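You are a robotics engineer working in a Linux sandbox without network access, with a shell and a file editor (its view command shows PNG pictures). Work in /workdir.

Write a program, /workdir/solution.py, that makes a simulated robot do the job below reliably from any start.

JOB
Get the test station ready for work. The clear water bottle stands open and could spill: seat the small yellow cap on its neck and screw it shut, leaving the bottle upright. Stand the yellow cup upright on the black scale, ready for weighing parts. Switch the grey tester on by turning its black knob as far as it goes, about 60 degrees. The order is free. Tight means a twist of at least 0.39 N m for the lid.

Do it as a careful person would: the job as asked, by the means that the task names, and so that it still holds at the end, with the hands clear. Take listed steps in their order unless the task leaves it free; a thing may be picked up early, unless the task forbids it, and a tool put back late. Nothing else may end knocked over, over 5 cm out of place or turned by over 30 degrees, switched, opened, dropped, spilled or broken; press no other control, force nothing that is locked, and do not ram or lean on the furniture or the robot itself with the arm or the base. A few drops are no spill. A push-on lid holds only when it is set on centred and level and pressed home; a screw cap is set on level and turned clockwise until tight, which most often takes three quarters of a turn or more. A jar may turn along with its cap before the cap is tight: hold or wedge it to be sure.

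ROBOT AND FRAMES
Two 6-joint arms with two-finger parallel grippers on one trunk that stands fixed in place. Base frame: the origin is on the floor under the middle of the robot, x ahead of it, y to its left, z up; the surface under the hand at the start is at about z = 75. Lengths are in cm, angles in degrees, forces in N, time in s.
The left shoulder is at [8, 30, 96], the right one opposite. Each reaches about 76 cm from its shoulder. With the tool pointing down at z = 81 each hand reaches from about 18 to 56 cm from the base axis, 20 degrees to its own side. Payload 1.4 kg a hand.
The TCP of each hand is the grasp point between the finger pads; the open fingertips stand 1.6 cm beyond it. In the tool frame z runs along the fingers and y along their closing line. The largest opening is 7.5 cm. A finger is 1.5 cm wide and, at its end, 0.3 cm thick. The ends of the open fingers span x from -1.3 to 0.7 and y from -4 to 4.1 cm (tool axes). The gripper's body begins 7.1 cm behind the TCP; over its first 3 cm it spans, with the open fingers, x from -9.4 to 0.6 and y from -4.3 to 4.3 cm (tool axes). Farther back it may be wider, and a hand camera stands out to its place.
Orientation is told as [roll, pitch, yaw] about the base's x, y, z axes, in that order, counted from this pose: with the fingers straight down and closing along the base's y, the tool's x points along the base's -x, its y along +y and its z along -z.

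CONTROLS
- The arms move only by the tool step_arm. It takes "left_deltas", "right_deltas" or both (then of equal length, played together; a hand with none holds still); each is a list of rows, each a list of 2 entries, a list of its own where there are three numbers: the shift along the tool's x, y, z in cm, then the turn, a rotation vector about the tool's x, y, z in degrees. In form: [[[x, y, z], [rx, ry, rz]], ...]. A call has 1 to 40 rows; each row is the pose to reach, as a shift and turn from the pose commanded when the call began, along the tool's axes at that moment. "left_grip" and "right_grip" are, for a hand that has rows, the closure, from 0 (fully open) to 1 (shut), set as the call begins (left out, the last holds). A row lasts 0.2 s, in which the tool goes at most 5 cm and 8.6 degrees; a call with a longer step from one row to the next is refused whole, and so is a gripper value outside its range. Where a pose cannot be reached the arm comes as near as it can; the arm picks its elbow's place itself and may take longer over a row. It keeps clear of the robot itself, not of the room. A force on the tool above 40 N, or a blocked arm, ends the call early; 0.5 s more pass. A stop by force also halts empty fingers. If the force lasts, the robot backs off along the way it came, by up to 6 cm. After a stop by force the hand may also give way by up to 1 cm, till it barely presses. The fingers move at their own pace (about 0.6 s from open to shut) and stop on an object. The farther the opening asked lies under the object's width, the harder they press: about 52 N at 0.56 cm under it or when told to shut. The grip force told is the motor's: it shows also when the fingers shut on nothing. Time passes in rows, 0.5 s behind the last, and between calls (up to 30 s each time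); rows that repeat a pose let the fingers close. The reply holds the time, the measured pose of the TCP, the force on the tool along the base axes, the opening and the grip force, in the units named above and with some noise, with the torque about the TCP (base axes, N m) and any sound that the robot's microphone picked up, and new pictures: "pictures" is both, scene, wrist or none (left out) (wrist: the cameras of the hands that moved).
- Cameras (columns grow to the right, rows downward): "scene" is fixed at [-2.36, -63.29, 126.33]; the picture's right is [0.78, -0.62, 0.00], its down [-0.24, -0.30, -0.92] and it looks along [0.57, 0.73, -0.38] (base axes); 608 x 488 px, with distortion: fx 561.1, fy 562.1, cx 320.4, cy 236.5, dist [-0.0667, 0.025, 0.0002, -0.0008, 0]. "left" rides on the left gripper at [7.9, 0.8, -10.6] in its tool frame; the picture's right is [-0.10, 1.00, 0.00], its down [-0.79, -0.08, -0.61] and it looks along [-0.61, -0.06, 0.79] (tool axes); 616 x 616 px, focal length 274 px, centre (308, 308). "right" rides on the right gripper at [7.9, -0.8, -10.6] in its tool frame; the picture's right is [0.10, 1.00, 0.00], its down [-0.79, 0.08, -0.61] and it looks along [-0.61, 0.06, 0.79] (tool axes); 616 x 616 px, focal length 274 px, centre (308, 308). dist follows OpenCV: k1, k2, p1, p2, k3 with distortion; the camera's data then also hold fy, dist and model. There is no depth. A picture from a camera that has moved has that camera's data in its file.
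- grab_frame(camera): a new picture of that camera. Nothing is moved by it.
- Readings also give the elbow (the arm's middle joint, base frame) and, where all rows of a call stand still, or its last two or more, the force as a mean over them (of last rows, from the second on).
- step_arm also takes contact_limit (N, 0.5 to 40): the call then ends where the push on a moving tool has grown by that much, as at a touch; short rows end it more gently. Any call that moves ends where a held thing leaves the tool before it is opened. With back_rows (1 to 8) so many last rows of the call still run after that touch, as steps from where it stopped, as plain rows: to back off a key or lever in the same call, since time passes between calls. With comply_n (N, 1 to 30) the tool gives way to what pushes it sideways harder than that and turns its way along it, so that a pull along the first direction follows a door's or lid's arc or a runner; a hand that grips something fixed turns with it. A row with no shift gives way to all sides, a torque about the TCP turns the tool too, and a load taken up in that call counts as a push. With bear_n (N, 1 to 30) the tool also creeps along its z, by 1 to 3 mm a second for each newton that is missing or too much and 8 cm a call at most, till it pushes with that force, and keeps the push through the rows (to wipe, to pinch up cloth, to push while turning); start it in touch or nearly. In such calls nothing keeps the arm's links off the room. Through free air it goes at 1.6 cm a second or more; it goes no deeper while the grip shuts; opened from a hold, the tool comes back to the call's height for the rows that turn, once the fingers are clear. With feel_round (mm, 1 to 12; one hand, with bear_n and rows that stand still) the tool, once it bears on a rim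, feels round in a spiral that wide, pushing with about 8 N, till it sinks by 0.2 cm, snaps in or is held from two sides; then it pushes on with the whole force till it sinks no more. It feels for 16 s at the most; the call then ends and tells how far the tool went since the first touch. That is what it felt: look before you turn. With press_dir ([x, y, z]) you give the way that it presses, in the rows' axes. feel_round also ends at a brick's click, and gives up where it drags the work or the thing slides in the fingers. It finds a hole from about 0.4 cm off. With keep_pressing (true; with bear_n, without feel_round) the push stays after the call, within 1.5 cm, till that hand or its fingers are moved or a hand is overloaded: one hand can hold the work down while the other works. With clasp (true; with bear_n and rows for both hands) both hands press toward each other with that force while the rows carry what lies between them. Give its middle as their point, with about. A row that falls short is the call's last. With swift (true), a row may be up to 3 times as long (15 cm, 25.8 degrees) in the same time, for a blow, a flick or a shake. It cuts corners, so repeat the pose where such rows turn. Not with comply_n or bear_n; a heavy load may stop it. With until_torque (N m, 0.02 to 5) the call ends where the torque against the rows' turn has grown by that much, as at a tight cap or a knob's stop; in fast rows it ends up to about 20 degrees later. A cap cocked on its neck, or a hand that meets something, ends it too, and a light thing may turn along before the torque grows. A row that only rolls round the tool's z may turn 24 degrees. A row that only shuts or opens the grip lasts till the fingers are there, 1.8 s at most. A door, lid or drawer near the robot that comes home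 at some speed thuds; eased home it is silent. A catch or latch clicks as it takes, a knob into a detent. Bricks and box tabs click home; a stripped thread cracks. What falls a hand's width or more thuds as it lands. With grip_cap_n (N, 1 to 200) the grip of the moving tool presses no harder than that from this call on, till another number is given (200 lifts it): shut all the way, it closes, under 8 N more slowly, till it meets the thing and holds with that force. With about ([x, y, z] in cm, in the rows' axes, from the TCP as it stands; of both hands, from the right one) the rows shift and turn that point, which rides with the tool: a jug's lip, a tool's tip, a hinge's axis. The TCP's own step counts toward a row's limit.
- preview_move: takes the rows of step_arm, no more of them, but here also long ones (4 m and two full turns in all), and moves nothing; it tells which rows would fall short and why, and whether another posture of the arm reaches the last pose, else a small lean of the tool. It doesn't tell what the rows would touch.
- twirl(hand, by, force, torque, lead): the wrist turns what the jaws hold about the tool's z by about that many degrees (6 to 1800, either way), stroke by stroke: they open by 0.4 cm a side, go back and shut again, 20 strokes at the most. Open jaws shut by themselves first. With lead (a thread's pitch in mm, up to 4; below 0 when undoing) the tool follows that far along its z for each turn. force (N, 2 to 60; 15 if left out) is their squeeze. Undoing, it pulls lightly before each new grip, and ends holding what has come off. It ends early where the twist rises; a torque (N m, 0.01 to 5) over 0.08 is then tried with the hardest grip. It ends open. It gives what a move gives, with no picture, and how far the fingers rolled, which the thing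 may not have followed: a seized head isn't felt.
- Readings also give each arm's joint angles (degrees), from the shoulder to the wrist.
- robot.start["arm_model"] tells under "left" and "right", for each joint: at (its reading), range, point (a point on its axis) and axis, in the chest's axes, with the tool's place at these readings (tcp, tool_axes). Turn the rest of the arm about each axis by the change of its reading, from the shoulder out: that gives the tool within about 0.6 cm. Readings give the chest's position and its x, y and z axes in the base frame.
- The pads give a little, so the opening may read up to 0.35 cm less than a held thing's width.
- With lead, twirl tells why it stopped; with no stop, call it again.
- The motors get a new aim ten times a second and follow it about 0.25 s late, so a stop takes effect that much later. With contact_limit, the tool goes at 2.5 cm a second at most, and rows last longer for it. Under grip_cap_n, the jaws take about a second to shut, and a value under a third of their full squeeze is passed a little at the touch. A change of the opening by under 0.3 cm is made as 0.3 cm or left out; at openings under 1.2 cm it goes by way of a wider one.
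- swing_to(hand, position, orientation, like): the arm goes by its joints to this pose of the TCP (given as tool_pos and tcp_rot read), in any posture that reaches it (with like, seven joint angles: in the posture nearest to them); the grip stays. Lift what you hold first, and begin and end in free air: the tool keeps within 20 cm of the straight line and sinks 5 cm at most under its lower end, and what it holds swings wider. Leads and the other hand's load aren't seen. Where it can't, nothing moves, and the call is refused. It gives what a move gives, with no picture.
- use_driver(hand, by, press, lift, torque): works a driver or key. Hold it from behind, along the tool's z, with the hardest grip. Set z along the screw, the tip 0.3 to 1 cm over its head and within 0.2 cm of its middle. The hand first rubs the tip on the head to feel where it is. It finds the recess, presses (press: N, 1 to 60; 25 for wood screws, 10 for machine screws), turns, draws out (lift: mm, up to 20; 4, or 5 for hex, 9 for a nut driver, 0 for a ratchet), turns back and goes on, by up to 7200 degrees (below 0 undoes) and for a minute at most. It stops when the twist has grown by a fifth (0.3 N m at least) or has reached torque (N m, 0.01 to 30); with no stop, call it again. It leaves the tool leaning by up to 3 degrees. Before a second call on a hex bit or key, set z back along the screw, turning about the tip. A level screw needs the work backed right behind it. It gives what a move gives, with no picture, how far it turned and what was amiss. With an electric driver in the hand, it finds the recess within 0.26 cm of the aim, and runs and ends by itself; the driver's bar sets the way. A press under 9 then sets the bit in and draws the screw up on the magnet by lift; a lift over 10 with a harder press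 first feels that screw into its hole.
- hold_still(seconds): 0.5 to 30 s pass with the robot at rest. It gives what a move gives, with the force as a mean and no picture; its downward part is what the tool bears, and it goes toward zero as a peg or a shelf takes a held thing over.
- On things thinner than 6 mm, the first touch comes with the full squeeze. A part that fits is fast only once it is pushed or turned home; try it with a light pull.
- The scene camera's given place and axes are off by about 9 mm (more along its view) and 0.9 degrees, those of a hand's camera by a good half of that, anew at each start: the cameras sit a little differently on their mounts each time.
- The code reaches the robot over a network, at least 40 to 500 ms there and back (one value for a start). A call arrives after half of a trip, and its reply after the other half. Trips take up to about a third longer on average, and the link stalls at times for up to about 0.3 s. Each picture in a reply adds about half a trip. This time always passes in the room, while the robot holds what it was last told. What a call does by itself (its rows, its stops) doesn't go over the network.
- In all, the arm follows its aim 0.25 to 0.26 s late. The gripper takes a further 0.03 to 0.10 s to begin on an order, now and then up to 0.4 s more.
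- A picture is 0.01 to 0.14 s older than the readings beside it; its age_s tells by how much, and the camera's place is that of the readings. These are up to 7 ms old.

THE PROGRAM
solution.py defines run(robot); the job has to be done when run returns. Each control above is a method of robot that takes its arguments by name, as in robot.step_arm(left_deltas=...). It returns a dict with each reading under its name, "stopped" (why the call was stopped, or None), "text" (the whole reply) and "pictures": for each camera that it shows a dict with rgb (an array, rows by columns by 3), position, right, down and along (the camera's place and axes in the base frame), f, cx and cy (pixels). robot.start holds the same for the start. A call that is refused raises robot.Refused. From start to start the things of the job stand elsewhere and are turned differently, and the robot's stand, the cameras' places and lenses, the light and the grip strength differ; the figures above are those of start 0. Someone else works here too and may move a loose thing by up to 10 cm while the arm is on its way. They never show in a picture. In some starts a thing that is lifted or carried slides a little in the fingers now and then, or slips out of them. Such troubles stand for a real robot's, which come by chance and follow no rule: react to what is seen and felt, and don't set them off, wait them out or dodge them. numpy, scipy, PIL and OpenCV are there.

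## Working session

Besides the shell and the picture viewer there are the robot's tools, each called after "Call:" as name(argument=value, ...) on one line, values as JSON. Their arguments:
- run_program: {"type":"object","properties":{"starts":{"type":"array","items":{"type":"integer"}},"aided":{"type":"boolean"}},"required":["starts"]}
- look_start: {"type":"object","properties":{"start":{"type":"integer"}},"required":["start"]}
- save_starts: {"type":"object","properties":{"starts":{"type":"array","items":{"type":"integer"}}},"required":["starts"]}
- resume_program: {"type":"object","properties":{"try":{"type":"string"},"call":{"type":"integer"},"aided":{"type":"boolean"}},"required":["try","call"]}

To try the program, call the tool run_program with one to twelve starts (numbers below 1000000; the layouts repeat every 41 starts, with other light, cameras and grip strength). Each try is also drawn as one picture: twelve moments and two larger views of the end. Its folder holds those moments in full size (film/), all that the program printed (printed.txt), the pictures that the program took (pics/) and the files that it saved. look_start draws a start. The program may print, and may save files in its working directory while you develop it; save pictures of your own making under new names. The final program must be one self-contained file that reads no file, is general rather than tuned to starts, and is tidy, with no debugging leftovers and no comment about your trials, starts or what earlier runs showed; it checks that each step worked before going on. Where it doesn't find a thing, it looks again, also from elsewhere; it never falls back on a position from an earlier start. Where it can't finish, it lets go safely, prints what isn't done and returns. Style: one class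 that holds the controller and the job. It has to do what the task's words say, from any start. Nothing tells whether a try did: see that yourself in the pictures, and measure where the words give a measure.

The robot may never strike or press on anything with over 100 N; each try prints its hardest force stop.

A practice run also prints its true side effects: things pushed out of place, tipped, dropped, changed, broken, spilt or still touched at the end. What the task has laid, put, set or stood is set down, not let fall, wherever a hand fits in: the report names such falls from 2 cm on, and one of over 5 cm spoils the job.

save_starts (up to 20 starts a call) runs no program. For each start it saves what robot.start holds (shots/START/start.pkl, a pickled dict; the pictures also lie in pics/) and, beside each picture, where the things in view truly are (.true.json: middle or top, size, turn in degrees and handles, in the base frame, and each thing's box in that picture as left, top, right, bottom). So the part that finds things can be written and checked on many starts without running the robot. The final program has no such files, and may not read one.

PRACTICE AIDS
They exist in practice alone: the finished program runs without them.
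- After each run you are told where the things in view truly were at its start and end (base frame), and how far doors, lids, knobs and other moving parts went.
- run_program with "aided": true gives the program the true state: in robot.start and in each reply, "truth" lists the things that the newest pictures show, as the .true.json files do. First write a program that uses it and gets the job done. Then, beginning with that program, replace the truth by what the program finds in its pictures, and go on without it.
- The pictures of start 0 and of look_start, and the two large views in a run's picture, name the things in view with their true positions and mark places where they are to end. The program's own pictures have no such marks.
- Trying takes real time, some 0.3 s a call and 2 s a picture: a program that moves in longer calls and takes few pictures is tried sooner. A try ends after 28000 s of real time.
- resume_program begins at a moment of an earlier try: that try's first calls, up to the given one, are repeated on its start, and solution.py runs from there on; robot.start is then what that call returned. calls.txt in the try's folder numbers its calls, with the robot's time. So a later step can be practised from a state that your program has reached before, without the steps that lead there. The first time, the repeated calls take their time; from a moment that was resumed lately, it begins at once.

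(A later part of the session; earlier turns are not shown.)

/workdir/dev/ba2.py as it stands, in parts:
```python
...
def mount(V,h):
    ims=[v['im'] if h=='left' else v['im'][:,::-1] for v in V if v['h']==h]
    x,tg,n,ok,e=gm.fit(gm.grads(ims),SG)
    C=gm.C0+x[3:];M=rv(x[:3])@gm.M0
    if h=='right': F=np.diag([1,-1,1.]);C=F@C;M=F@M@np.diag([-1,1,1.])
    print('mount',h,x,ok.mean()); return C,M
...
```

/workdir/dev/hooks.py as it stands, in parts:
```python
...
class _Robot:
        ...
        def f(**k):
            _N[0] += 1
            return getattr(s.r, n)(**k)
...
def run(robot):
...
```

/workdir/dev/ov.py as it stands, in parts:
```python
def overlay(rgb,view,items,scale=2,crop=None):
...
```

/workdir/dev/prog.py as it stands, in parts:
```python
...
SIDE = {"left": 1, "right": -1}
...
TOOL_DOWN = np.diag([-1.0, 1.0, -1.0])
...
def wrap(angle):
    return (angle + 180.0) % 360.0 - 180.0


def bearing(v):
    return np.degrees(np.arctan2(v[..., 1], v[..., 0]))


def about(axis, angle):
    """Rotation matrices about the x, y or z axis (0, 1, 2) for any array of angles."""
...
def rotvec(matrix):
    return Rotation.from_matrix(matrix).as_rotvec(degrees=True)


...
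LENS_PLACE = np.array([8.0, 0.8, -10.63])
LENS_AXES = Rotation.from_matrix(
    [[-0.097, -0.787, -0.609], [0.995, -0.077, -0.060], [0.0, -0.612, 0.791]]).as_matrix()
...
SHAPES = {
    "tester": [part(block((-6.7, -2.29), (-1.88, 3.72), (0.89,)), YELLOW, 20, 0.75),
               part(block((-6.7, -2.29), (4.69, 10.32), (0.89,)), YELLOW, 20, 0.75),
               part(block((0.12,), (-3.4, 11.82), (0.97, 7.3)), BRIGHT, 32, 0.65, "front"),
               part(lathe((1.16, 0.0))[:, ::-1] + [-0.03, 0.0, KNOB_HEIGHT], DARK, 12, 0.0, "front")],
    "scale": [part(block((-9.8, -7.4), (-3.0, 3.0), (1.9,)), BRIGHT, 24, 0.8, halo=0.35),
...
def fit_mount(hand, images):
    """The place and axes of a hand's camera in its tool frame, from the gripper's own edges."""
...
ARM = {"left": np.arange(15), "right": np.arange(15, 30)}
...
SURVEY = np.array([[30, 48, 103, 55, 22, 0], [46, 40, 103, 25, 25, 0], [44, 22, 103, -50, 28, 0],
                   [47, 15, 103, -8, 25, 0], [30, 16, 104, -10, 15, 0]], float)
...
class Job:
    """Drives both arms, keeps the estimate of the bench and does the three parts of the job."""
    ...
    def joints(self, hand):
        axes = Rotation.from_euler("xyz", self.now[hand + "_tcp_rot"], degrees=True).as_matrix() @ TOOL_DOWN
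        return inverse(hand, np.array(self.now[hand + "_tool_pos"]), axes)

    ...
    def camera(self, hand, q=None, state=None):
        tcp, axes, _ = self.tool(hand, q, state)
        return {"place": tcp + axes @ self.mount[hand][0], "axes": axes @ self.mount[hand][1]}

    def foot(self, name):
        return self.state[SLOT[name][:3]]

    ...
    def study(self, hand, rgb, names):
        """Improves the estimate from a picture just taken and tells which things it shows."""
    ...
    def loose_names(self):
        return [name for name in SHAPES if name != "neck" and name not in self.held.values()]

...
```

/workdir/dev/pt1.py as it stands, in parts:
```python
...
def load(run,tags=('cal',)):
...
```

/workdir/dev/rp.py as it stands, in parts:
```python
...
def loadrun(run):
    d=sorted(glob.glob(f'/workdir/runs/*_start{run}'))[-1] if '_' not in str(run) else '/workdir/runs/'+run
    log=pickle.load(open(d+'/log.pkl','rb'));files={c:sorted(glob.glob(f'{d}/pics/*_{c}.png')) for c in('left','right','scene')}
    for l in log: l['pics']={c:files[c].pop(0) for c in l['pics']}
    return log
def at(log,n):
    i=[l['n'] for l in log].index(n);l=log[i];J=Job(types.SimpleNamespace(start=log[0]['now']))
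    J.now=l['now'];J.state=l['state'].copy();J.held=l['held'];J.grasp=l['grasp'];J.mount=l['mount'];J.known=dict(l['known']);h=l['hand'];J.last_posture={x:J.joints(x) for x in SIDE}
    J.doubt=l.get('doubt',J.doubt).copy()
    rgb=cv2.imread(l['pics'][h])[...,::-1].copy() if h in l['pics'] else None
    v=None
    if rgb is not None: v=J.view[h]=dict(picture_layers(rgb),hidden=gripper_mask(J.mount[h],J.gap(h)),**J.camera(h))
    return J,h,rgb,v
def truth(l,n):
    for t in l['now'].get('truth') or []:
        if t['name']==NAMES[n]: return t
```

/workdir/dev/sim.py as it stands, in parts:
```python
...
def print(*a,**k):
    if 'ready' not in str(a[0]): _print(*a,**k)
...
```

Call:
run_program(starts=[205,231,221,233], aided=true)

```text
start 205: the program ran to its end; ended at 782 s after 256 calls; force stops 0; side effects: water bottle tipped; spilled 258 ml or g; water bottle was pushed out of place; something was spilt; picture: runs/021_start205/film.png
truly, at the start (base frame, cm): plastic cup middle [36.9, -5.9, 80.0], turned -5.0 degrees; bench scale pan top [62.8, -23.2, 76.8], turned -135.0 degrees; tester power knob middle [74.2, -6.6, 79.0], turned to 0.0 degrees (shut 0.0, open 60.0); water bottle middle [60.7, 9.7, 85.6], turned -34.0 degrees; rubber stamp middle [43.8, -39.6, 78.9], turned -125.0 degrees; batch card middle [33.9, -32.5, 75.1], turned -131.0 degrees; marker pen middle [49.5, -32.5, 75.9], turned -50.0 degrees; test switch lever middle [42.5, -21.2, 75.3], turned to -0.0 degrees (shut 0.0, open 16.0); test switch middle [43.5, -20.2, 75.3], turned -135.0 degrees; sponge middle [38.2, -49.5, 76.6]; ink pad middle [25.3, -42.6, 75.8], turned -135.0 degrees; bench scale middle [61.5, -21.9, 75.9], turned -135.0 degrees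; switch wire middle [54.2, -10.7, 75.1]; lid middle [62.9, 20.5, 75.6], turned -135.0 degrees; switch wire middle [52.9, -9.4, 75.1]; parts bin middle [61.9, -53.4, 81.2], turned -135.0 degrees
truly, at the end (base frame, cm): plastic cup middle [63.6, -22.9, 81.8], turned -45.0 degrees; bench scale pan top [62.8, -23.2, 76.8], turned -135.0 degrees; tester power knob middle [74.2, -6.6, 79.0], turned to 0.0 degrees (shut 0.0, open 60.0); water bottle middle [42.5, 2.5, 78.1], turned -86.0 degrees; ink pad middle [25.3, -42.6, 75.8], turned -135.0 degrees; batch card middle [33.9, -32.5, 75.1], turned -131.0 degrees; rubber stamp middle [43.8, -39.6, 78.9], turned -125.0 degrees; sponge middle [38.2, -49.5, 76.6]; pliers middle [24.0, -54.0, 75.8], turned -40.0 degrees; marker pen middle [49.5, -32.5, 75.9], turned -50.0 degrees; test switch lever middle [42.5, -21.2, 75.3], turned to -0.0 degrees (shut 0.0, open 16.0); test switch middle [43.5, -20.2, 75.3], turned -135.0 degrees; bench scale tare button middle [51.5, -19.7, 76.9], slid to -0.0 (shut 0.0, open 0.2); parts bin middle [49.1, -66.1, 81.2], turned -135.0 degrees; parts bin middle [61.9, -53.4, 81.2], turned -135.0 degrees
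truly, parts that move: tester power knob turns from 0 (shut) to 60 (open) degrees: 0 at the start, 0 to 0 on the way, 0 at the end; test switch lever turns from 0 (shut) to 16 (open) degrees: -0 at the start, -0 to -0 on the way, -0 at the end; bench scale tare button slides from 0 (shut) to 2 (open) mm: -0 at the start, -0 to -0 on the way, -0 at the end
switch_on: the bottle is not where it was
close_bottle: the bottle is nowhere to be seen
switch_on: the bottle is nowhere to be seen
close_bottle: the bottle is nowhere to be seen
switch_on: the bottle is nowhere to be seen
close_bottle: the bottle is nowhere to be seen
switch_on: the bottle is nowhere to be seen
close_bottle: the bottle is nowhere to be seen
Not done: the tester is not on; the bottle is not shut

start 231: the program ran to its end; ended at 530 s after 170 calls; force stops 0; side effects: water bottle tipped; spilled 253 ml or g; water bottle was pushed out of place; something was spilt; picture: runs/021_start231/film.png
truly, at the start (base frame, cm): plastic cup middle [39.6, -16.0, 80.0], turned 170.0 degrees; bench scale pan top [66.3, -26.7, 76.8], turned -135.0 degrees; tester power knob middle [77.7, -10.1, 79.0], turned to 0.0 degrees (shut 0.0, open 60.0); water bottle middle [58.5, 23.3, 85.6], turned 79.0 degrees; batch card middle [37.5, -36.1, 75.1], turned -131.0 degrees; test switch lever middle [46.0, -24.7, 75.3], turned to -0.0 degrees (shut 0.0, open 16.0); test switch middle [47.0, -23.7, 75.3], turned -135.0 degrees; rubber stamp middle [47.4, -43.1, 78.9], turned -125.0 degrees; marker pen middle [53.0, -36.1, 75.9], turned -50.0 degrees; bench scale tare button middle [55.1, -23.3, 76.9], slid to -0.0 (shut 0.0, open 0.2); ink pad middle [28.8, -46.1, 75.8], turned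 -135.0 degrees; sponge middle [41.7, -53.0, 76.6]; switch wire middle [56.4, -12.9, 75.1]; switch wire middle [57.8, -14.2, 75.1]; bench scale middle [65.1, -25.5, 75.9], turned -135.0 degrees; lid middle [66.5, 17.0, 75.6], turned -135.0 degrees
truly, at the end (base frame, cm): plastic cup middle [66.6, -26.5, 81.8], turned 145.0 degrees; bench scale pan top [66.3, -26.7, 76.8], turned -135.0 degrees; tester power knob middle [77.7, -10.1, 79.0], turned to 60.0 degrees (shut 0.0, open 60.0); water bottle middle [46.8, 5.6, 78.1], turned 145.0 degrees; ink pad middle [28.8, -46.1, 75.8], turned -135.0 degrees; batch card middle [37.5, -36.1, 75.1], turned -131.0 degrees; rubber stamp middle [47.4, -43.1, 78.9], turned -125.0 degrees; sponge middle [41.7, -53.0, 76.6]; pliers middle [27.5, -57.6, 75.8], turned -40.0 degrees; test switch lever middle [46.0, -24.7, 75.3], turned to -0.0 degrees (shut 0.0, open 16.0); test switch middle [47.0, -23.7, 75.3], turned -135.0 degrees; marker pen middle [53.0, -36.1, 75.9], turned -50.0 degrees; bench scale tare button middle [55.1, -23.3, 76.9], slid to -0.0 (shut 0.0, open 0.2)
truly, parts that move: tester power knob turns from 0 (shut) to 60 (open) degrees: 0 at the start, 0 to 60 on the way, 60 at the end; test switch lever turns from 0 (shut) to 16 (open) degrees: -0 at the start, -0 to -0 on the way, -0 at the end; bench scale tare button slides from 0 (shut) to 2 (open) mm: -0 at the start, -0 to -0 on the way, -0 at the end; top bench pedestal drawer slides from 0 (shut) to 455 (open) mm: 0 at the start, 0 to 0 on the way, 0 at the end; tenth switch lever turns from 0 (shut) to 16 (open) degrees: -0 at the start, -0 to -0 on the way, -0 at the end; first switch lever turns from 0 (shut) to 16 (open) degrees: -0 at the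 start, -0 to -0 on the way, -0 at the end
close_bottle: the bottle is not where it was
close_bottle: the bottle is nowhere to be seen
close_bottle: the bottle is nowhere to be seen
close_bottle: the bottle is nowhere to be seen
Not done: the bottle is not shut

start 221: the program ran to its end; ended at 426 s after 148 calls; force stops 0; side effects: water bottle tipped; spilled 258 ml or g; water bottle was pushed out of place; something was spilt; picture: runs/021_start221/film.png
truly, at the start (base frame, cm): plastic cup middle [26.0, -12.7, 80.0], turned -69.0 degrees; bench scale pan top [59.3, -26.7, 76.8], turned -135.0 degrees; tester power knob middle [70.7, -10.1, 79.0], turned to 0.0 degrees (shut 0.0, open 60.0); water bottle middle [50.7, 24.0, 85.6], turned -68.0 degrees; test switch lever middle [39.0, -24.7, 75.3], turned to -0.0 degrees (shut 0.0, open 16.0); test switch middle [39.9, -23.7, 75.3], turned -135.0 degrees; marker pen middle [46.0, -36.1, 75.9], turned -50.0 degrees; bench scale tare button middle [48.0, -23.3, 76.9], slid to -0.0 (shut 0.0, open 0.2); rubber stamp middle [40.3, -43.1, 78.9], turned -125.0 degrees; batch card middle [30.4, -36.1, 75.1], turned -131.0 degrees; bench scale middle [58.0, -25.5, 75.9], turned -135.0 degrees; switch wire middle [50.7, -14.2, 75.1]; switch wire middle [49.4, -12.9, 75.1]; sponge middle [34.6, -53.0, 76.6]; ink pad middle [21.8, -46.1, 75.8], turned -135.0 degrees; lid middle [59.4, 17.0, 75.6], turned -135.0 degrees
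truly, at the end (base frame, cm): plastic cup middle [59.6, -26.9, 81.8], turned -116.0 degrees; bench scale pan top [59.3, -26.7, 76.8], turned -135.0 degrees; tester power knob middle [70.7, -10.1, 79.0], turned to 60.0 degrees (shut 0.0, open 60.0); water bottle middle [38.4, 5.4, 78.1], turned -35.0 degrees; rubber stamp middle [40.3, -43.1, 78.9], turned -125.0 degrees; batch card middle [30.4, -36.1, 75.1], turned -131.0 degrees; ink pad middle [21.8, -46.1, 75.8], turned -135.0 degrees; sponge middle [34.6, -53.0, 76.6]; marker pen middle [46.0, -36.1, 75.9], turned -50.0 degrees; test switch lever middle [39.0, -24.7, 75.3], turned to -0.0 degrees (shut 0.0, open 16.0); test switch middle [39.9, -23.7, 75.3], turned -135.0 degrees; bench scale tare button middle [48.0, -23.3, 76.9], slid to -0.0 (shut 0.0, open 0.2); pliers middle [20.4, -57.6, 75.8], turned -40.0 degrees; bench scale middle [58.0, -25.5, 75.9], turned -135.0 degrees; switch wire middle [50.7, -14.2, 75.1]; switch wire middle [49.4, -12.9, 75.1]
truly, parts that move: tester power knob turns from 0 (shut) to 60 (open) degrees: 0 at the start, 0 to 60 on the way, 60 at the end; test switch lever turns from 0 (shut) to 16 (open) degrees: -0 at the start, -0 to -0 on the way, -0 at the end; bench scale tare button slides from 0 (shut) to 2 (open) mm: -0 at the start, -0 to -0 on the way, -0 at the end; first switch lever turns from 0 (shut) to 16 (open) degrees: -0 at the start, -0 to -0 on the way, -0 at the end; tenth switch lever turns from 0 (shut) to 16 (open) degrees: -0 at the start, -0 to -0 on the way, -0 at the end
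close_bottle: the bottle is not where it was
close_bottle: the bottle is not where it was
close_bottle: the bottle is nowhere to be seen
close_bottle: the bottle is nowhere to be seen
Not done: the bottle is not shut

start 233: the program ran to its end; ended at 368 s after 137 calls; force stops 0; side effects: none; picture: runs/021_start233/film.png
truly, at the start (base frame, cm): plastic cup middle [33.6, -3.2, 80.0], turned -34.0 degrees; bench scale pan top [62.8, -23.2, 76.8], turned -135.0 degrees; tester power knob middle [74.2, -6.6, 79.0], turned to 0.0 degrees (shut 0.0, open 60.0); water bottle middle [53.1, 2.8, 85.6], turned 2.0 degrees; rubber stamp middle [43.8, -39.6, 78.9], turned -125.0 degrees; batch card middle [33.9, -32.5, 75.1], turned -131.0 degrees; marker pen middle [49.5, -32.5, 75.9], turned -50.0 degrees; test switch lever middle [42.5, -21.2, 75.3], turned to -0.0 degrees (shut 0.0, open 16.0); test switch middle [43.5, -20.2, 75.3], turned -135.0 degrees; bench scale tare button middle [51.5, -19.7, 76.9], slid to -0.0 (shut 0.0, open 0.2); sponge middle [38.2, -49.5, 76.6]; ink pad middle [25.3, -42.6, 75.8], turned -135.0 degrees; bench scale middle [61.5, -21.9, 75.9], turned -135.0 degrees; switch wire middle [54.2, -10.7, 75.1]; switch wire middle [52.9, -9.4, 75.1]; lid middle [62.9, 20.5, 75.6], turned -135.0 degrees
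truly, at the end (base frame, cm): plastic cup middle [63.2, -23.2, 81.8], turned -77.0 degrees; bench scale pan top [62.8, -23.2, 76.8], turned -135.0 degrees; tester power knob middle [74.2, -6.6, 79.0], turned to 60.0 degrees (shut 0.0, open 60.0); water bottle middle [41.1, -0.2, 85.6], turned 8.0 degrees; ink pad middle [25.3, -42.6, 75.8], turned -135.0 degrees; sponge middle [38.2, -49.5, 76.6]; rubber stamp middle [43.8, -39.6, 78.9], turned -125.0 degrees; pliers middle [24.0, -54.0, 75.8], turned -40.0 degrees; batch card middle [33.9, -32.5, 75.1], turned -131.0 degrees; marker pen middle [49.5, -32.5, 75.9], turned -50.0 degrees; test switch lever middle [42.5, -21.2, 75.3], turned to -0.0 degrees (shut 0.0, open 16.0); test switch middle [43.5, -20.2, 75.3], turned -135.0 degrees; parts bin middle [49.1, -66.1, 81.2], turned -135.0 degrees
truly, parts that move: tester power knob turns from 0 (shut) to 60 (open) degrees: 0 at the start, 0 to 60 on the way, 60 at the end; test switch lever turns from 0 (shut) to 16 (open) degrees: -0 at the start, -0 to -0 on the way, -0 at the end; bench scale tare button slides from 0 (shut) to 2 (open) mm: -0 at the start, -0 to -0 on the way, -0 at the end
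close_bottle: the fingers missed the bottle
close_bottle: the fingers missed the bottle
close_bottle: the fingers missed the bottle
close_bottle: the fingers missed the bottle
Not done: the bottle is not shut
```

```bash
cd /workdir && for s in 205 231 221 233; do echo "#### $s"; awk '/== take.*bottle/{f=1} f{print; n++} n>17{exit}' runs/021_start$s/log.txt | cut -c1-200; done; grep EVENT runs/021*/log.txt; grep -A12 "== take.*bottle" runs/021_start233/log.txt | sed -n 14,30p | cut -c1-200
```

```text
#### 205
== take left bottle [0. 0. 11. 0. 85. 0.] -9.51730598180194
  TEXT 46 ['head pan, tilt: [-3.0, 55.0]']
46 121s grip l 7.5 -> 7.49 0.1
46  route 0.1s 1 
  TEXT 47 ['head pan, tilt: [-3.0, 55.0]']
47 127s go l [51.1 9. 88.8 -9.6 84.8 0.2] miss [-0.06 -0.06 -0.25] [-0.1 -0.2 0.2] F [-1 2 3] Tz -0.04 -0.06 gap 7.49 
  TEXT 48 ['head pan, tilt: [-3.0, 55.0]']
48  look l bottle[-0.99 -1.5 ] | bottle:0.0:7 bottle:0.0:21
  TEXT 49 ['head pan, tilt: [-3.0, 55.0]']
49 131s go l [54.1 9. 86.5 -9.5 84.8 -0.1] miss [-0.17 -0.1  0.02] [-0. -0.2 -0.1] F [-2 2 2] Tz 0.01 -0.05 gap 7.49 
  TEXT 50 ['head pan, tilt: [-3.0, 55.0]']
50 133s go l [54.4 9.1 86.5 -9.8 84.8 -0. ] miss [0.13 -0.02 0.01] [-0.1 0.1 0.1] F [-1 1 0] Tz 0.03 -0.05 gap 7.49 
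  TEXT 51 ['head pan, tilt: [-3.0, 55.0]']
51  look l bottle[-0.9 -1.32] | bottle:0.0:8 bottle:0.0:15 cap:0.9:40 cap:0.9:41
  TEXT 52 ['head pan, tilt: [-3.0, 55.0]']
52 138s go l [59.9 8.6 85.9 -9.6 85. -0. ] miss [0.13 0.18 -0.09] [-0.1 0. -0. ] F [-3 1 3] Tz 0.1 -0.05 gap 7.49 
  TEXT 53 ['head pan, tilt: [-3.0, 55.0]']
53 140s go l [59.9 8.5 86. -9.3 85.4 0. ] miss [0.04 0.08 0.02] [0.2 0.2 0. ] F [1 0 1] Tz 0.01 -0.03 gap 7.49 
#### 231
== take right bottle [0. 0. 11. 0. 85. 0.] 43.53792126001495
62 152s grip r 7.5 -> 7.48 0.0
62  route 0.9s 2 
63 156s go r [61.6 -6.5 88.8 -9.7 52.4 67.4] miss [-0.  -0.1  0.11] [0.1 -0.1 0.3] F [2 1 -4] Tz -0.06 0.02 gap 7.48 
64 161s go r [51.5 16.3 88.5 43.4 84.3 0. ] miss [0.03 -0.06 -0.48] [-0.1 -0.7 0. ] F [-3 -5 2] Tz -0.04 0.04 gap 7.48 
65  look r cap[0.22 -0.06] bottle[0.2 -0.02] | bottle:0.0:9 bottle:0.0:14 cap:1.0:12 cap:1.0:15
66 166s go r [54.7 19.4 86.2 43.5 85. -0.1] miss [-0.05 -0.07 -0.27] [0. -0. -0.1] F [-4 -4 2] Tz 0.0 0.01 gap 7.48 
67 167s go r [54.7 19.5 86.4 43.6 85.5 0. ] miss [-0.03 0.06 -0. ] [0.1 0.1 0.1] F [-3 -4 2] Tz -0.01 -0.02 gap 7.48 
68  look r bottle[0.2 -0.02] | bottle:0.0:11 bottle:0.0:14 cap:0.8:47 cap:0.8:47
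69 172s go r [58.6 23.1 85.7 43.8 85.2 0. ] miss [-0.09 -0.13 -0.29] [0.2 0.2 0. ] F [-6 -6 3] Tz 0.02 0.04 gap 7.48 
70 173s go r [58.8 23.2 86. 43.4 86.1 -0.1] miss [0.15 0.04 0.05] [-0.2 0.3 -0.1] F [-5 -4 2] Tz -0.01 0.03 gap 7.48 
71 175s go r [58.6 23.3 85.8 43.5 85.3 -0.2] miss [-0.08 0.02 -0.16] [0. -0.5 -0.1] F [-2 -1 2] Tz -0.03 0.04 gap 7.48 
72 176s go r [58.7 23.3 85.9 43.5 85.5 -0.1] miss [0.01 -0.04 -0.03] [-0. -0.1 0. ] F [-2 -3 -1] Tz 0.02 -0.01 gap 7.48 
73 178s grip r 0.0 -> 6.03 29.3
74 187s go r [52.3 12.4 85.9 45.4 85.7 0.7] miss [-0.7  0.76 0.02] [1.8 0.2 0.8] F [2 5 -4] Tz -0.09 0.0 gap 5.9 
== let_go right
75 188s grip r 7.5 -> 7.5 0.0
76 191s go r [48.7 7.8 85.8 44.6 84.8 0.5] miss [-0.13 -0.29 -0.66] [0. -1. 0.] F [2 2 -4] Tz -0.03 0.04 gap 7.5 
#### 221
== take right bottle [0. 0. 11. 0. 85. 0.] 49.90576286594086
63 152s grip r 7.5 -> 7.46 0.0
63  route 0.9s 1 
64 159s go r [47.5 20.8 88.8 49.7 84.7 -0.2] miss [0.07 -0.03 -0.27] [-0.2 -0.3 -0.2] F [1 1 0] Tz -0.05 0.04 gap 7.46 
65  look r bottle[3.33 4.63] | bottle:0.0:18 bottle:0.0:19
66 164s go r [50.5 24.4 86.4 49.9 85.1 0.1] miss [0.04 -0.03 -0.1 ] [0. 0.1 0.1] F [-4 -6 2] Tz -0.07 0.03 gap 7.46 
67  look r | bottle:0.0:39 bottle:0.0:166
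!! take the bottle is not where it was
== recover
== close_bottle
== search bottle
67  route 1.2s 4 
68 169s go r [50.7 24.4 95.5 49.9 85.1 0.3] miss [0.11 -0.03 -0.06] [-0. -0.2 -0. ] F [0 -1 -3] Tz -0.04 -0.02 gap 7.46 
69 170s go r [50.5 24.4 101.6 50.1 85.6  0.3] miss [-0.07 0.03 0.03] [0.2 0.3 -0. ] F [-1 -2 -3] Tz 0.01 0.03 gap 7.46 
70 172s go r [50.6 24.4 108.4 49.8 85.3  0.4] miss [0.1  0.02 -0.14] [-0.1 -0.  0.1] F [-7 -9 -3] Tz 0.02 -0.02 gap 7.46 
71 180s go r [30.1 -38. 103.9 -14.7 25.  0.1] miss [0.07 -0.03 -0.07] [0.3 0. 0.1] F [-3 1 -3] Tz -0.05 0.01 gap 7.46 
71  route 0.1s 1 
72 185s go l [52.  35.1 104. -41.7 29.8  0. ] miss [0.02 0.09 0.01] [0.3 -0.2 0. ] F [-9 -1 -6] Tz 0.05 -0.05 gap 7.49 
#### 233
== take left bottle [0. 0. 11. 0. 85. 0.] -12.032104308504614
47 118s grip l 7.5 -> 7.5 0.0
47  route 0.1s 1 
48 124s go l [42.9  4.6 88.9 -11.7 84.8  0.1] miss [0.13 -0.01 -0.01] [0.4 -0.2 0.1] F [-2 4 4] Tz 0.02 -0.06 gap 7.5 
49  look l scale[0.12 -0.09] bottle[0.94 -0.34] cup[0.79 -0.73] | scale:0.5:7 scale:0.5:7 cup:1.0:7 cup:1.0:28 bottle:0.0:23 bottle:0.0:38
50 129s go l [48.6  3.6 86.3 -11.9 85.1  0.1] miss [-0.1 -0.05 -0.04] [0.1 0.1 0.1] F [-3 1 1] Tz 0.02 -0.09 gap 7.5 
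51  look l bottle[0.11 0.18] cup[0.66 -0.54] | cup:0.8:21 cup:0.8:22 bottle:0.0:9 bottle:0.0:23
52 133s go l [53.1  2.9 85.8 -12.  85.  0.2] miss [-0.07 -0.11 -0.05] [0.1 -0.  0.2] F [-3 2 3] Tz 0.05 -0.04 gap 7.5 
53 135s grip l 0.0 -> 5.91 24.8
55 145s go l [40.6 -0.3 86. -9.9 85.3 0.6] miss [0.55 0.98 0.02] [2.2 0.3 0.4] F [5 0 -4] Tz -0.02 -0.04 gap 5.88 
== let_go left
56 146s grip l 7.5 -> 7.48 1.1
57 148s go l [34.8  0.4 86.4 -10.8 85.3  0.5] miss [0.09 0.22 -0.17] [0.1 -0.2 -0. ] F [2 -2 -4] Tz -0.05 0.02 gap 7.48 
EVENT bottle moved [53.1 2.8 85.6] -> [41.1 -0.2 85.6] tilt 0 calls 51 58
58  look l cap[0.23 0.01] bottle[0.27 -0.12] cup[0.77 -0.7 ] | cup:0.8:4 cup:0.8:3 bottle:0.0:3 bottle:0.0:3 cap:1.0:8 cap:1.0:11
58  planned 3.6s ('right', -1, array([30., 55., 80.])) 
58  route 1.0s 2 
59 155s go l [24.  5.4 108.3  6.8 77. -14.9] miss [0.12 -0.11 -0.12] [-0.2 0.2 0.4] F [1 2 -2] Tz 0.0 0.02 gap 7.48 
runs/021_start205/log.txt:EVENT bottle moved [60.7 9.7 85.6] -> [47.3 3.2 84.5] tilt 44 calls 51 58
runs/021_start205/log.txt:EVENT bottle moved [47.3 3.2 84.5] -> [42.5 2.5 78.1] tilt 90 calls 58 61
runs/021_start221/log.txt:EVENT bottle moved [50.7 24. 85.6] -> [41.  9.8 84.5] tilt 44 calls 79 87
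runs/021_start221/log.txt:EVENT bottle moved [41.  9.8 84.5] -> [38.4 5.4 78.1] tilt 90 calls 87 93
runs/021_start231/log.txt:EVENT bottle moved [58.5 23.3 85.6] -> [50.  9.4 84.3] tilt 47 calls 68 77
runs/021_start231/log.txt:EVENT bottle moved [50.  9.4 84.3] -> [46.8 5.6 78.1] tilt 90 calls 77 81
runs/021_start233/log.txt:EVENT bottle moved [53.1 2.8 85.6] -> [41.1 -0.2 85.6] tilt 0 calls 51 58
--
== take right bottle [0. 0. 11. 0. 85. 0.] -1.980988659608684
75 196s grip r 7.5 -> 7.48 0.0
75  route 1.0s 3 
76 200s go r [55.9 -13.6 97.1  6.5 42.4 55.8] miss [-0.03 0.1 -0.26] [-0.2 -0.2 -0.2] F [1 0 -2] Tz -0.03 0.04 gap 7.48 
77 205s go r [31. -11.9 100.8 -5.2 83.9 -1.5] miss [0.04 -0.08 -0.21] [-0.1 -0.3 -0.8] F [0 0 3] Tz 0.04 0.06 gap 7.48 
  TEXT 78 ["right hand out of reach, approached as far as the arm can: row 5 (row 5: the arm would meet the robot's body; short by 0.4 cm and 0.0 degrees)"]
78 207s go r [31.3 -4.8 93.9 -3.5 84.6 0.2] miss [-0.07 -4.88 5.01] [-1.5 -0.4 0.2] F [-2 -2 2] Tz -0.04 0.02 gap 7.48 
79  look r cap[1.08 0.16] bottle[0.29 -0.04] cup[0.8 -0.54] | cup:0.9:19 cup:0.9:28 bottle:0.0:17 bottle:0.0:20 cap:1.0:5 cap:1.0:19
80 213s go r [35.6 -4.9 91.3 -3.7 84.5 -0.1] miss [-0.28 -4.89 4.87] [-1.7 -0.5 -0.1] F [-3 -2 2] Tz -0.04 0.06 gap 7.48 
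81 215s go r [34.2 -5.4 91.5 11.2 71.2 5.5] miss [-0.02 -4.34 5.04] [-1.2 -0.1 0.4] F [-1 -1 1] Tz -0.02 0.03 gap 7.48 
82 217s go r [33.6 -6.2 94.4 34.6 62. 26.2] miss [0.05 -4.14 5.41] [-0.8 0.8 1.1] F [-2 -2 -1] Tz 0.0 0.04 gap 7.48 
83 219s go r [30.8 -9.4 96.2 16.1 68.3 10.5] miss [-0.32 -4.85 4.42] [-1.8 -1.6 0.7] F [2 2 2] Tz 0.03 0.03 gap 7.48 
84  look r tester[0.36 0.09] scale[0.25 0.03] bottle[-0.28 -0.17] cup[0.56 -0.11] | tester:0.7:4 tester:0.7:4 scale:0.8:3 scale:0.8:4 cup:0.9:3 cup:0.9:20 bottle:0.6:4 bottle:0.6:20
--
== take right bottle [0. 0. 11. 0. 85. 0.] -1.6088322366804704
92 243s grip r 7.5 -> 7.5 0.1
```

View /workdir/runs/021_start231/film.png

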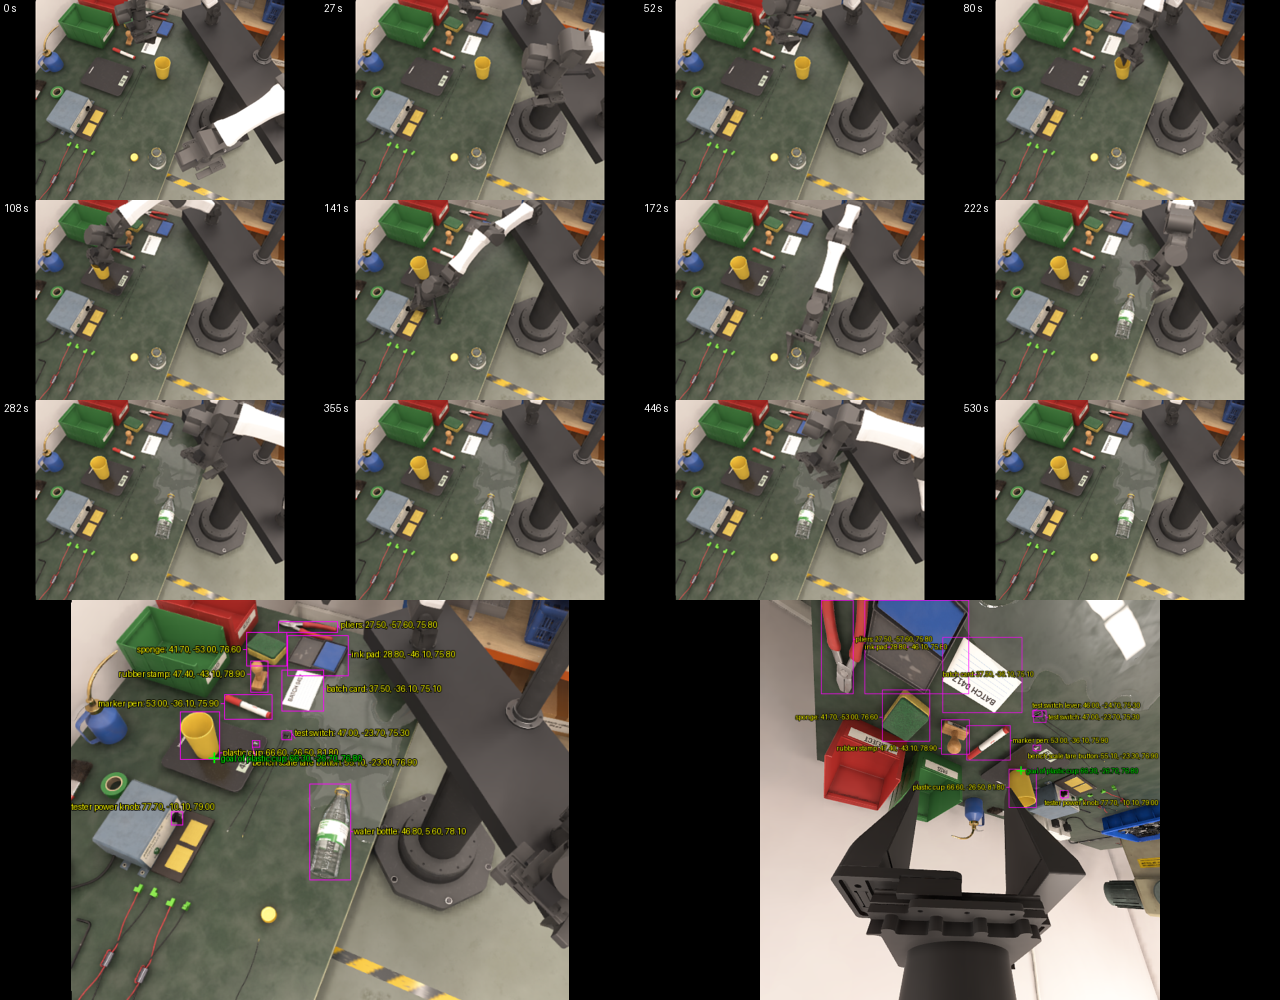

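```bash
cd /workdir && for s in 205 221 233; do echo "#### $s"; grep " look\|grasp" runs/021_start$s/log.txt | head -22 | cut -c1-250; done
```

```text
#### 205
12  look l cap[0.9 0.06] | cap:1.0:1
12  look l |
12  look l cap[0.57 -0.56] | cap:1.0:1 cap:1.0:2
12  look l cap[0.19 -0.04] cup[0.21 -0.25] scale[0.31 -0.28] bottle[0.19 -0.05] | scale:0.9:4 cup:1.0:1 bottle:0.8:4 cap:1.0:1 cap:1.0:2
12  look l cap[0.16 0.08] scale[0.38 -0. ] bottle[0.18 0.04] | scale:0.9:3 scale:0.9:3 bottle:0.7:2 bottle:0.7:3 cap:1.0:1 cap:1.0:1
12  look l cap[63.1 20.6] cup[0.31 -0.24] scale[0.45 0.03] bottle[0.2 0.07] | scale:0.9:3 scale:0.9:3 cup:1.0:1 cup:1.0:2 bottle:0.6:3 bottle:0.6:3 cap:1.0:1 cap:1.0:1
23  look r bottle[0.26 0.1 ] | bottle:0.0:5 bottle:0.0:6
23  look r |
23  look r | scale:0.9:59 scale:0.9:59
23  look r | scale:0.6:116 cup:1.0:50 cup:1.0:49 cup:1.0:49
23  look r cap[68.1 27.9] | scale:1.0:56 scale:1.0:54 cap:1.0:13 cap:1.0:78
23  look r cup[0.83 1.64] scale[0.9 1.61] | scale:1.0:30 scale:1.0:48 cup:1.0:20 cup:1.0:35
27  look r cap[1.76 1.67] cup[1.11 1.13] scale[0.97 1.08] bottle[0.17 -1.78] | scale:1.0:25 scale:1.0:25 cup:1.0:27 cup:1.0:29 bottle:0.0:11 bottle:0.0:25 cap:1.0:2 cap:1.0:3
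29  look r cup[1.22 1.08] scale[1.03 0.89] cap[1.93 1.35] | scale:1.0:4 scale:1.0:7 cup:1.0:9 cup:1.0:10 cap:1.0:2 cap:1.0:4
33  look r scale[1.03 0.9 ] | scale:0.9:4 scale:0.9:10 bottle:0.0:356
33  grasp cup sup [0.98] [0.83] centre [2.53 -3.17 4.05] was [2.43 -3.31 4.12] true [3.91 -3.15 3.23] turn [3.4 -1.2 2.2]
36  look r scale[0.87 0.66] | scale:0.8:22 scale:0.8:26
36  grasp cup sup [1.] [0.83] centre [2.55 -3.15 4.07] was [2.44 -3.29 4.15] true [3.26 -3.44 3.55] turn [2.1 -1.5 0.3]
38  look r |
38  grasp cup sup [1.] [0.83] centre [2.55 -3.15 4.07] was [2.44 -3.29 4.15] true [3.49 -3.76 3.69] turn [0.5 -1.7 -2.1]
43  look r tester[1.33 0.66] cup[0.8 0.62] | tester:0.0:4 cup:1.0:8 cup:1.0:8
48  look l bottle[-0.99 -1.5 ] | bottle:0.0:7 bottle:0.0:21
#### 221
12  look l |
12  look l |
12  look l bottle[0.5 -0.31] | bottle:0.6:8
12  look l cup[0.03 -0.12] tester[0.04 -0.05] bottle[-0.04 -0.05] scale[-0.05 -0.1 ] | tester:0.8:7 scale:0.9:7 cup:1.0:3 bottle:0.6:8 bottle:0.6:9
12  look l tester[0.02 0.05] bottle[-0.07 -0.02] scale[0.01 -0. ] cap[-0.04 -0.02] | tester:0.8:4 tester:0.8:5 scale:1.0:4 scale:1.0:5 bottle:0.7:4 bottle:0.7:4 cap:1.0:1
12  look l cup[0.02 -0.05] cap[0.31 -0.12] bottle[-0.03 -0.01] scale[-0.08 -0.03] tester[0.03 -0.06] | tester:0.0:4 tester:0.0:4 scale:0.9:3 scale:0.9:3 cup:1.0:2 cup:1.0:3 bottle:0.0:38 bottle:0.0:30 bottle:0.0:39 cap:1.0:1 cap:1.0:14
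23  look r scale[-0.06 -0.09] | scale:1.0:7 scale:1.0:8
23  look r |
23  look r scale[0.03 0.04] | scale:0.8:4 scale:0.8:6
23  look r tester[0.04 0.12] bottle[0.62 2.74] scale[0.03 0.06] | tester:0.0:2 tester:0.0:3 scale:0.9:4 scale:0.9:6 bottle:0.0:16 bottle:0.0:60 cap:0.8:41 cap:0.8:41
23  look r tester[0.16 -0.03] bottle[0.86 1.61] scale[0.03 -0.04] cap[0.1 -0.09] | tester:0.8:4 tester:0.8:4 scale:1.0:4 scale:1.0:4 bottle:0.0:9 bottle:0.0:21 cap:1.0:2 cap:1.0:6
23  look r cup[0.04 -0.18] cap[59.5 16.9] bottle[-0.2 -0.45] scale[0.04 -0.07] tester[0.18 -0.05] | tester:0.8:5 tester:0.8:5 scale:0.9:3 scale:0.9:3 cup:1.0:2 cup:1.0:2 bottle:0.4:14 bottle:0.4:104 cap:1.0:3 cap:1.0:4
27  look r cup[0.06 -0.15] cap[59.5 17. ] bottle[2.82 3.78] scale[0.07 -0.04] tester[0.2 -0.01] | tester:0.7:5 tester:0.7:5 scale:0.8:3 scale:0.8:4 cup:1.0:4 cup:1.0:6 bottle:0.0:6 bottle:0.0:90 cap:1.0:8 cap:1.0:9
29  look r cup[0.08 -0.15] cap[59.6 17. ] bottle[3.09 4.19] scale[0.09 -0.05] tester[0.23 -0.02] | tester:0.6:4 tester:0.6:4 scale:0.9:4 scale:0.9:6 cup:1.0:6 cup:1.0:6 bottle:0.0:8 bottle:0.0:13 cap:1.0:5 cap:1.0:7
35  look r tester[0.24 -0.02] scale[0.09 -0.06] | tester:0.6:4 tester:0.6:5 scale:1.0:2 scale:1.0:3
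35  grasp cup sup [1.] [0.83] centre [2.57 2.98 4.45] was [2.48 3.02 4.52] true [2.56 3.08 4.47] turn [-0.1 -1.4 0.7]
38  look r tester[0.26 -0.01] | tester:0.0:6 tester:0.0:7
38  grasp cup sup [1.] [0.82] centre [2.27 2.97 4.72] was [2.27 2.97 4.72] true [2.33 3.14 4.69] turn [0.5 -0.1 1. ]
40  look r tester[0.23 0.01] scale[0.1 -0.04] | tester:0.0:6 tester:0.0:7 scale:0.8:12 scale:0.8:14
40  grasp cup sup [1.] [0.82] centre [2.27 2.97 4.71] was [2.27 2.97 4.71] true [2.31 2.94 4.58] turn [1.7 -0.4 3.2]
48  look r cup[0.07 0.03] tester[0.23 0.02] scale[0.1 -0.04] | tester:0.0:6 tester:0.0:8 scale:0.6:13 scale:0.6:14 cup:1.0:6 cup:1.0:5
53  look r tester[0.32 0.12] scale[0.18 0.01] | tester:0.8:8 tester:0.8:17 scale:0.9:8 scale:0.9:13
#### 233
12  look l cap[-0.29 -0.4 ] | cap:1.0:1
12  look l |
12  look l cap[-0.09 -0.18] | cap:1.0:1 cap:1.0:1
12  look l tester[-0.25 -0.04] cap[-0.08 -0.01] bottle[-0.27 0.07] cup[-0.21 0.16] | tester:0.8:4 cup:1.0:1 bottle:0.8:2 cap:1.0:1 cap:1.0:1
12  look l tester[-0.26 -0.18] scale[-0.38 -0.11] bottle[-0.3 -0.03] cap[-0.11 -0.08] | tester:0.7:4 tester:0.7:6 scale:0.9:3 bottle:0.8:3 bottle:0.8:3 cap:1.0:2 cap:1.0:2
12  look l scale[-0.3 -0.06] bottle[-0.26 -0.02] cup[-0.24 0.1 ] | scale:1.0:3 scale:1.0:3 cup:1.0:1 cup:1.0:1 bottle:0.6:2 bottle:0.6:2
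23  look r bottle[-0.26 -0.22] | bottle:0.0:7 bottle:0.0:9
23  look r |
23  look r scale[0.09 0.11] | scale:0.9:5 scale:0.9:7
23  look r tester[-0.04 0.04] scale[-0.03 0.02] bottle[-0.05 -0.02] cup[-0.06 0.07] | tester:0.0:4 tester:0.0:5 scale:1.0:4 scale:1.0:5 cup:1.0:4 cup:1.0:4 bottle:0.6:7 bottle:0.6:8
23  look r tester[-0.04 0.03] scale[-0.05 0.01] bottle[-0.06 -0.03] | tester:0.9:3 tester:0.9:3 scale:1.0:3 scale:1.0:4 bottle:0.7:3 bottle:0.7:4
23  look r tester[-0.06 -0.01] scale[-0.08 -0.02] cup[-0.1  0.06] | tester:0.9:4 tester:0.9:4 scale:1.0:3 scale:1.0:4 cup:1.0:3 cup:1.0:4
27  look r tester[0.03 0.05] bottle[0.  -0.02] cup[-0.  0.05] | tester:0.7:7 tester:0.7:10 cup:1.0:12 cup:1.0:14 bottle:0.7:3 bottle:0.7:4
29  look r tester[0.06 0.04] bottle[-0.56 -0.25] cup[0.01 0.05] | tester:0.7:6 tester:0.7:9 cup:1.0:7 cup:1.0:8 bottle:0.0:22 bottle:0.0:76
33  look r tester[0.07 0.04] | tester:0.6:5 tester:0.6:10
33  grasp cup sup [1.] [0.83] centre [2.41 -3.08 4.06] was [2.27 -3.18 4.16] true [2.47 -3.15 4.14] turn [2.9 -1.7 2.4]
36  look r tester[0.1 -0. ] | tester:0.0:4 tester:0.0:7
36  grasp cup sup [1.] [0.82] centre [2.43 -3.05 4.06] was [2.29 -3.12 4.16] true [2.44 -3.02 4.06] turn [0.8 -2. -0.3]
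38  look r tester[0.13 0.02] | tester:0.0:4 tester:0.0:15
38  grasp cup sup [1.] [0.82] centre [2.43 -3.04 4.06] was [2.29 -3.11 4.16] true [2.49 -2.92 4.2 ] turn [0.7 -2. -0.3]
44  look r tester[0.13 0.03] cup[0.04 -0.11] | tester:0.0:3 tester:0.0:4 cup:1.0:3 cup:1.0:3
49  look l scale[0.12 -0.09] bottle[0.94 -0.34] cup[0.79 -0.73] | scale:0.5:7 scale:0.5:7 cup:1.0:7 cup:1.0:28 bottle:0.0:23 bottle:0.0:38
```

```bash
cd /workdir && export OMP_NUM_THREADS=1; cat > /tmp/m1.py <<'E'
exec(open('/workdir/dev/rp.py').read())
import json
for s in (205,221,231,233):
    log=loadrun(s)
    for h in SIDE:
        l=[x for x in log if x['n']==24][0]
        m=l['mount'][h];f=log[0]['pics'][h];j=json.load(open(f.replace('.png','.json'))) if glob.glob(f.replace('.png','.json')) else None
        n=log[0]['now'];R=Rotation.from_euler('xyz',n[h+'_tcp_rot'],degrees=True).as_matrix()@TOOL_DOWN
        nom=LENS_AXES*np.outer([1,SIDE[h],1],[SIDE[h],1,1])
        print(s,h,m[0]-LENS_PLACE*[1,SIDE[h],1],rotvec(m[1]@nom.T), j and ((np.array(j['position'])-n[h+'_tool_pos'])@R-LENS_PLACE*[1,SIDE[h],1], j['f'],j['cx'],j['cy']), log[-1]['state'][ARM[h]][:6])
E
python3 /tmp/m1.py; cat dev/ov.py; ls runs/021_start205/pics | head -20
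```

```text
205 left [0.59 0.33 0.16] [-0.22  0.41 -0.24] (array([0.08, 0.  , 0.  ]), 274.5, 308.0, 308.0) [-1.8   0.28 -0.14  0.16  2.51  1.27]
205 right [-0.5   0.3   0.39] [0.17 0.4  0.13] (array([-0.  , -0.03, -0.03]), 274.5, 308.0, 308.0) [-0.85 -0.68  1.21  3.87 -2.71 -1.1 ]
221 left [ 0.34  0.03 -0.14] [-0.02 -0.12 -0.35] (array([-0.06, -0.12,  0.01]), 274.5, 308.0, 308.0) [ 0.2   0.71  0.04 -0.64 -0.34 -0.58]
221 right [ 0.73 -0.31  0.02] [ 0.47 -0.44  0.57] (array([-0.06, -0.05, -0.01]), 274.5, 308.0, 308.0) [-0.67  0.18  0.44 -0.62  2.57  0.92]
231 left [-0.74 -0.12  0.76] [-0.38  0.36 -0.71] (array([-0.07,  0.04,  0.01]), 274.5, 308.0, 308.0) [-0.02  0.42 -0.38  4.98 -1.35  1.82]
231 right [ 0.91 -0.22 -0.5 ] [ 0.14 -0.43  0.64] (array([-0.06,  0.08, -0.03]), 274.5, 308.0, 308.0) [-0.18  0.1  -0.04  0.06 -0.62 -3.5 ]
233 left [-0.15  0.84  0.19] [-0.13 -0.33  0.42] (array([-0.15, -0.05,  0.  ]), 274.5, 308.0, 308.0) [ 0.58  0.08  0.44 -2.96 -0.39 -0.42]
233 right [-0.81  0.22  0.15] [ 0.17 -0.07 -0.16] (array([-0.12,  0.08, -0.01]), 274.5, 308.0, 308.0) [-0.1   0.08  0.66  4.22 -1.23 -2.96]
def overlay(rgb,view,items,scale=2,crop=None):
    im=cv2.resize(rgb[...,::-1].copy(),None,fx=scale,fy=scale,interpolation=cv2.INTER_CUBIC)
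    im=np.uint8(255*(im/255.)**.6);allp=[]
    for parts,foot,axes,fit in items:
        pts,n,idx=outline(view,parts,foot,axes);px=project(view,pts);allp.append(px)
        for p in px: cv2.circle(im,tuple(np.int32((p+.5)*scale)),1,(0,0,255),-1)
        if fit:
            for p in fit['pixels']: cv2.circle(im,tuple(np.int32((p+.5)*scale)),1,(0,255,0),-1)
    if crop:
        c=np.clip(np.vstack(allp).mean(0)*scale,crop/2,616*scale-crop/2).astype(int);im=im[c[1]-crop//2:c[1]+crop//2,c[0]-crop//2:c[0]+crop//2]
    return im[::-1,::-1]
000_left.json
000_left.png
000_right.json
000_right.png
000_scene.json
000_scene.png
005_left.json
005_left.png
007_left.json
007_left.png
010_left.json
010_left.png
013_left.json
013_left.png
016_left.json
016_left.png
020_right.json
020_right.png
023_right.json
023_right.png
```

```bash
cd /workdir && export OMP_NUM_THREADS=1; cat >> dev/rp.py <<'E'
def true_world(log):
    W={}
    for l in log:
        for n in ('cap','cup','bottle','tester','scale'):
            t=truth(l,n)
            if t and n not in W:
                W[n]=np.r_[t.get('pivot',t['centre'])[:2],75.,bearing(np.array(t['axis'])) if n=='tester' else wrap(t['yaw']+90) if n=='scale' else 0]
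    return W
def replay(run,upto=999,cb=None,verbose=True):
    """Re-runs the estimator over the pictures of a run."""
    log=loadrun(run);J=Job(types.SimpleNamespace(start=log[0]['now']));W=true_world(log)
    P=[l for l in log if l['pics']];sur={h:[P[0]]+[l for l in P[1:] if l['hand']==h][:len(SURVEY)] for h in SIDE}
    rd=lambda l,h: cv2.imread(l['pics'][h])[...,::-1].copy()
    seq=[(h,l) for h in SIDE for l in sur[h]]+[(l['hand'],l) for l in P[1+2*len(SURVEY):]]
    for h in SIDE: J.mount[h]=fit_mount(h,[rd(l,h) for l in sur[h]])
    F=[];f0=J.fuse
    def fu(h,n,fit,*a): r=f0(h,n,fit,*a);F.append(f"{n[:3]}{np.round(fit['support']*10*(fit['shown']>.3)).astype(int)}{r[0]:.0f}".replace(' ',',').replace('[,','['));return r
    J.fuse=fu;out=[]
    for h,l in seq:
        if l['n']>upto: break
        J.now=l['now'];J.held=l.get('held',J.held);J.grasp=l.get('grasp',{})
        for n in J.held.values(): J.known.pop(n,None) if n!='bottle' else 0
        if cb: cb(J,h,l)
        seen=J.study(h,rd(l,h),J.loose_names());e={n:(J.foot(n)-truth(l,n).get('pivot',truth(l,n)['centre']))[:2] for n in seen if truth(l,n)}
        out.append((l['n'],h,e))
        if verbose: print(l['n'],h[0],*[f'{n}{v}'.replace('  ',' ') for n,v in e.items()],'|',*F)
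        F.clear()
    return J,out
E
cat > /tmp/m2.py <<'E'
exec(open('/workdir/dev/rp.py').read())
ims=[]
for s,ns in ((205,(0,19,21,23)),(221,(19,21,27,65))):
    log=loadrun(s);W=true_world(log)
    for n in ns:
        J,h,rgb,v=at(log,n if n else 15)
        if not n: 
            J.now=log[0]['now'];rgb=cv2.imread(log[0]['pics']['right'])[...,::-1].copy()
        J.mount=log[30]['mount'];J.state[:30]=log[-1]['state'][:30];J.state[24:30]=0;v=J.camera(h)
        ims.append(cv2.resize(overlay(rgb,v,[(SHAPES[k],w[:3],about(2,w[3]),None) for k,w in W.items()],1),(480,480),interpolation=cv2.INTER_AREA))
cv2.imwrite('/tmp/a.png',np.vstack([np.hstack(ims[:4]),np.hstack(ims[4:])]))
E
python3 /tmp/m2.py
```

```text
(no output)
```

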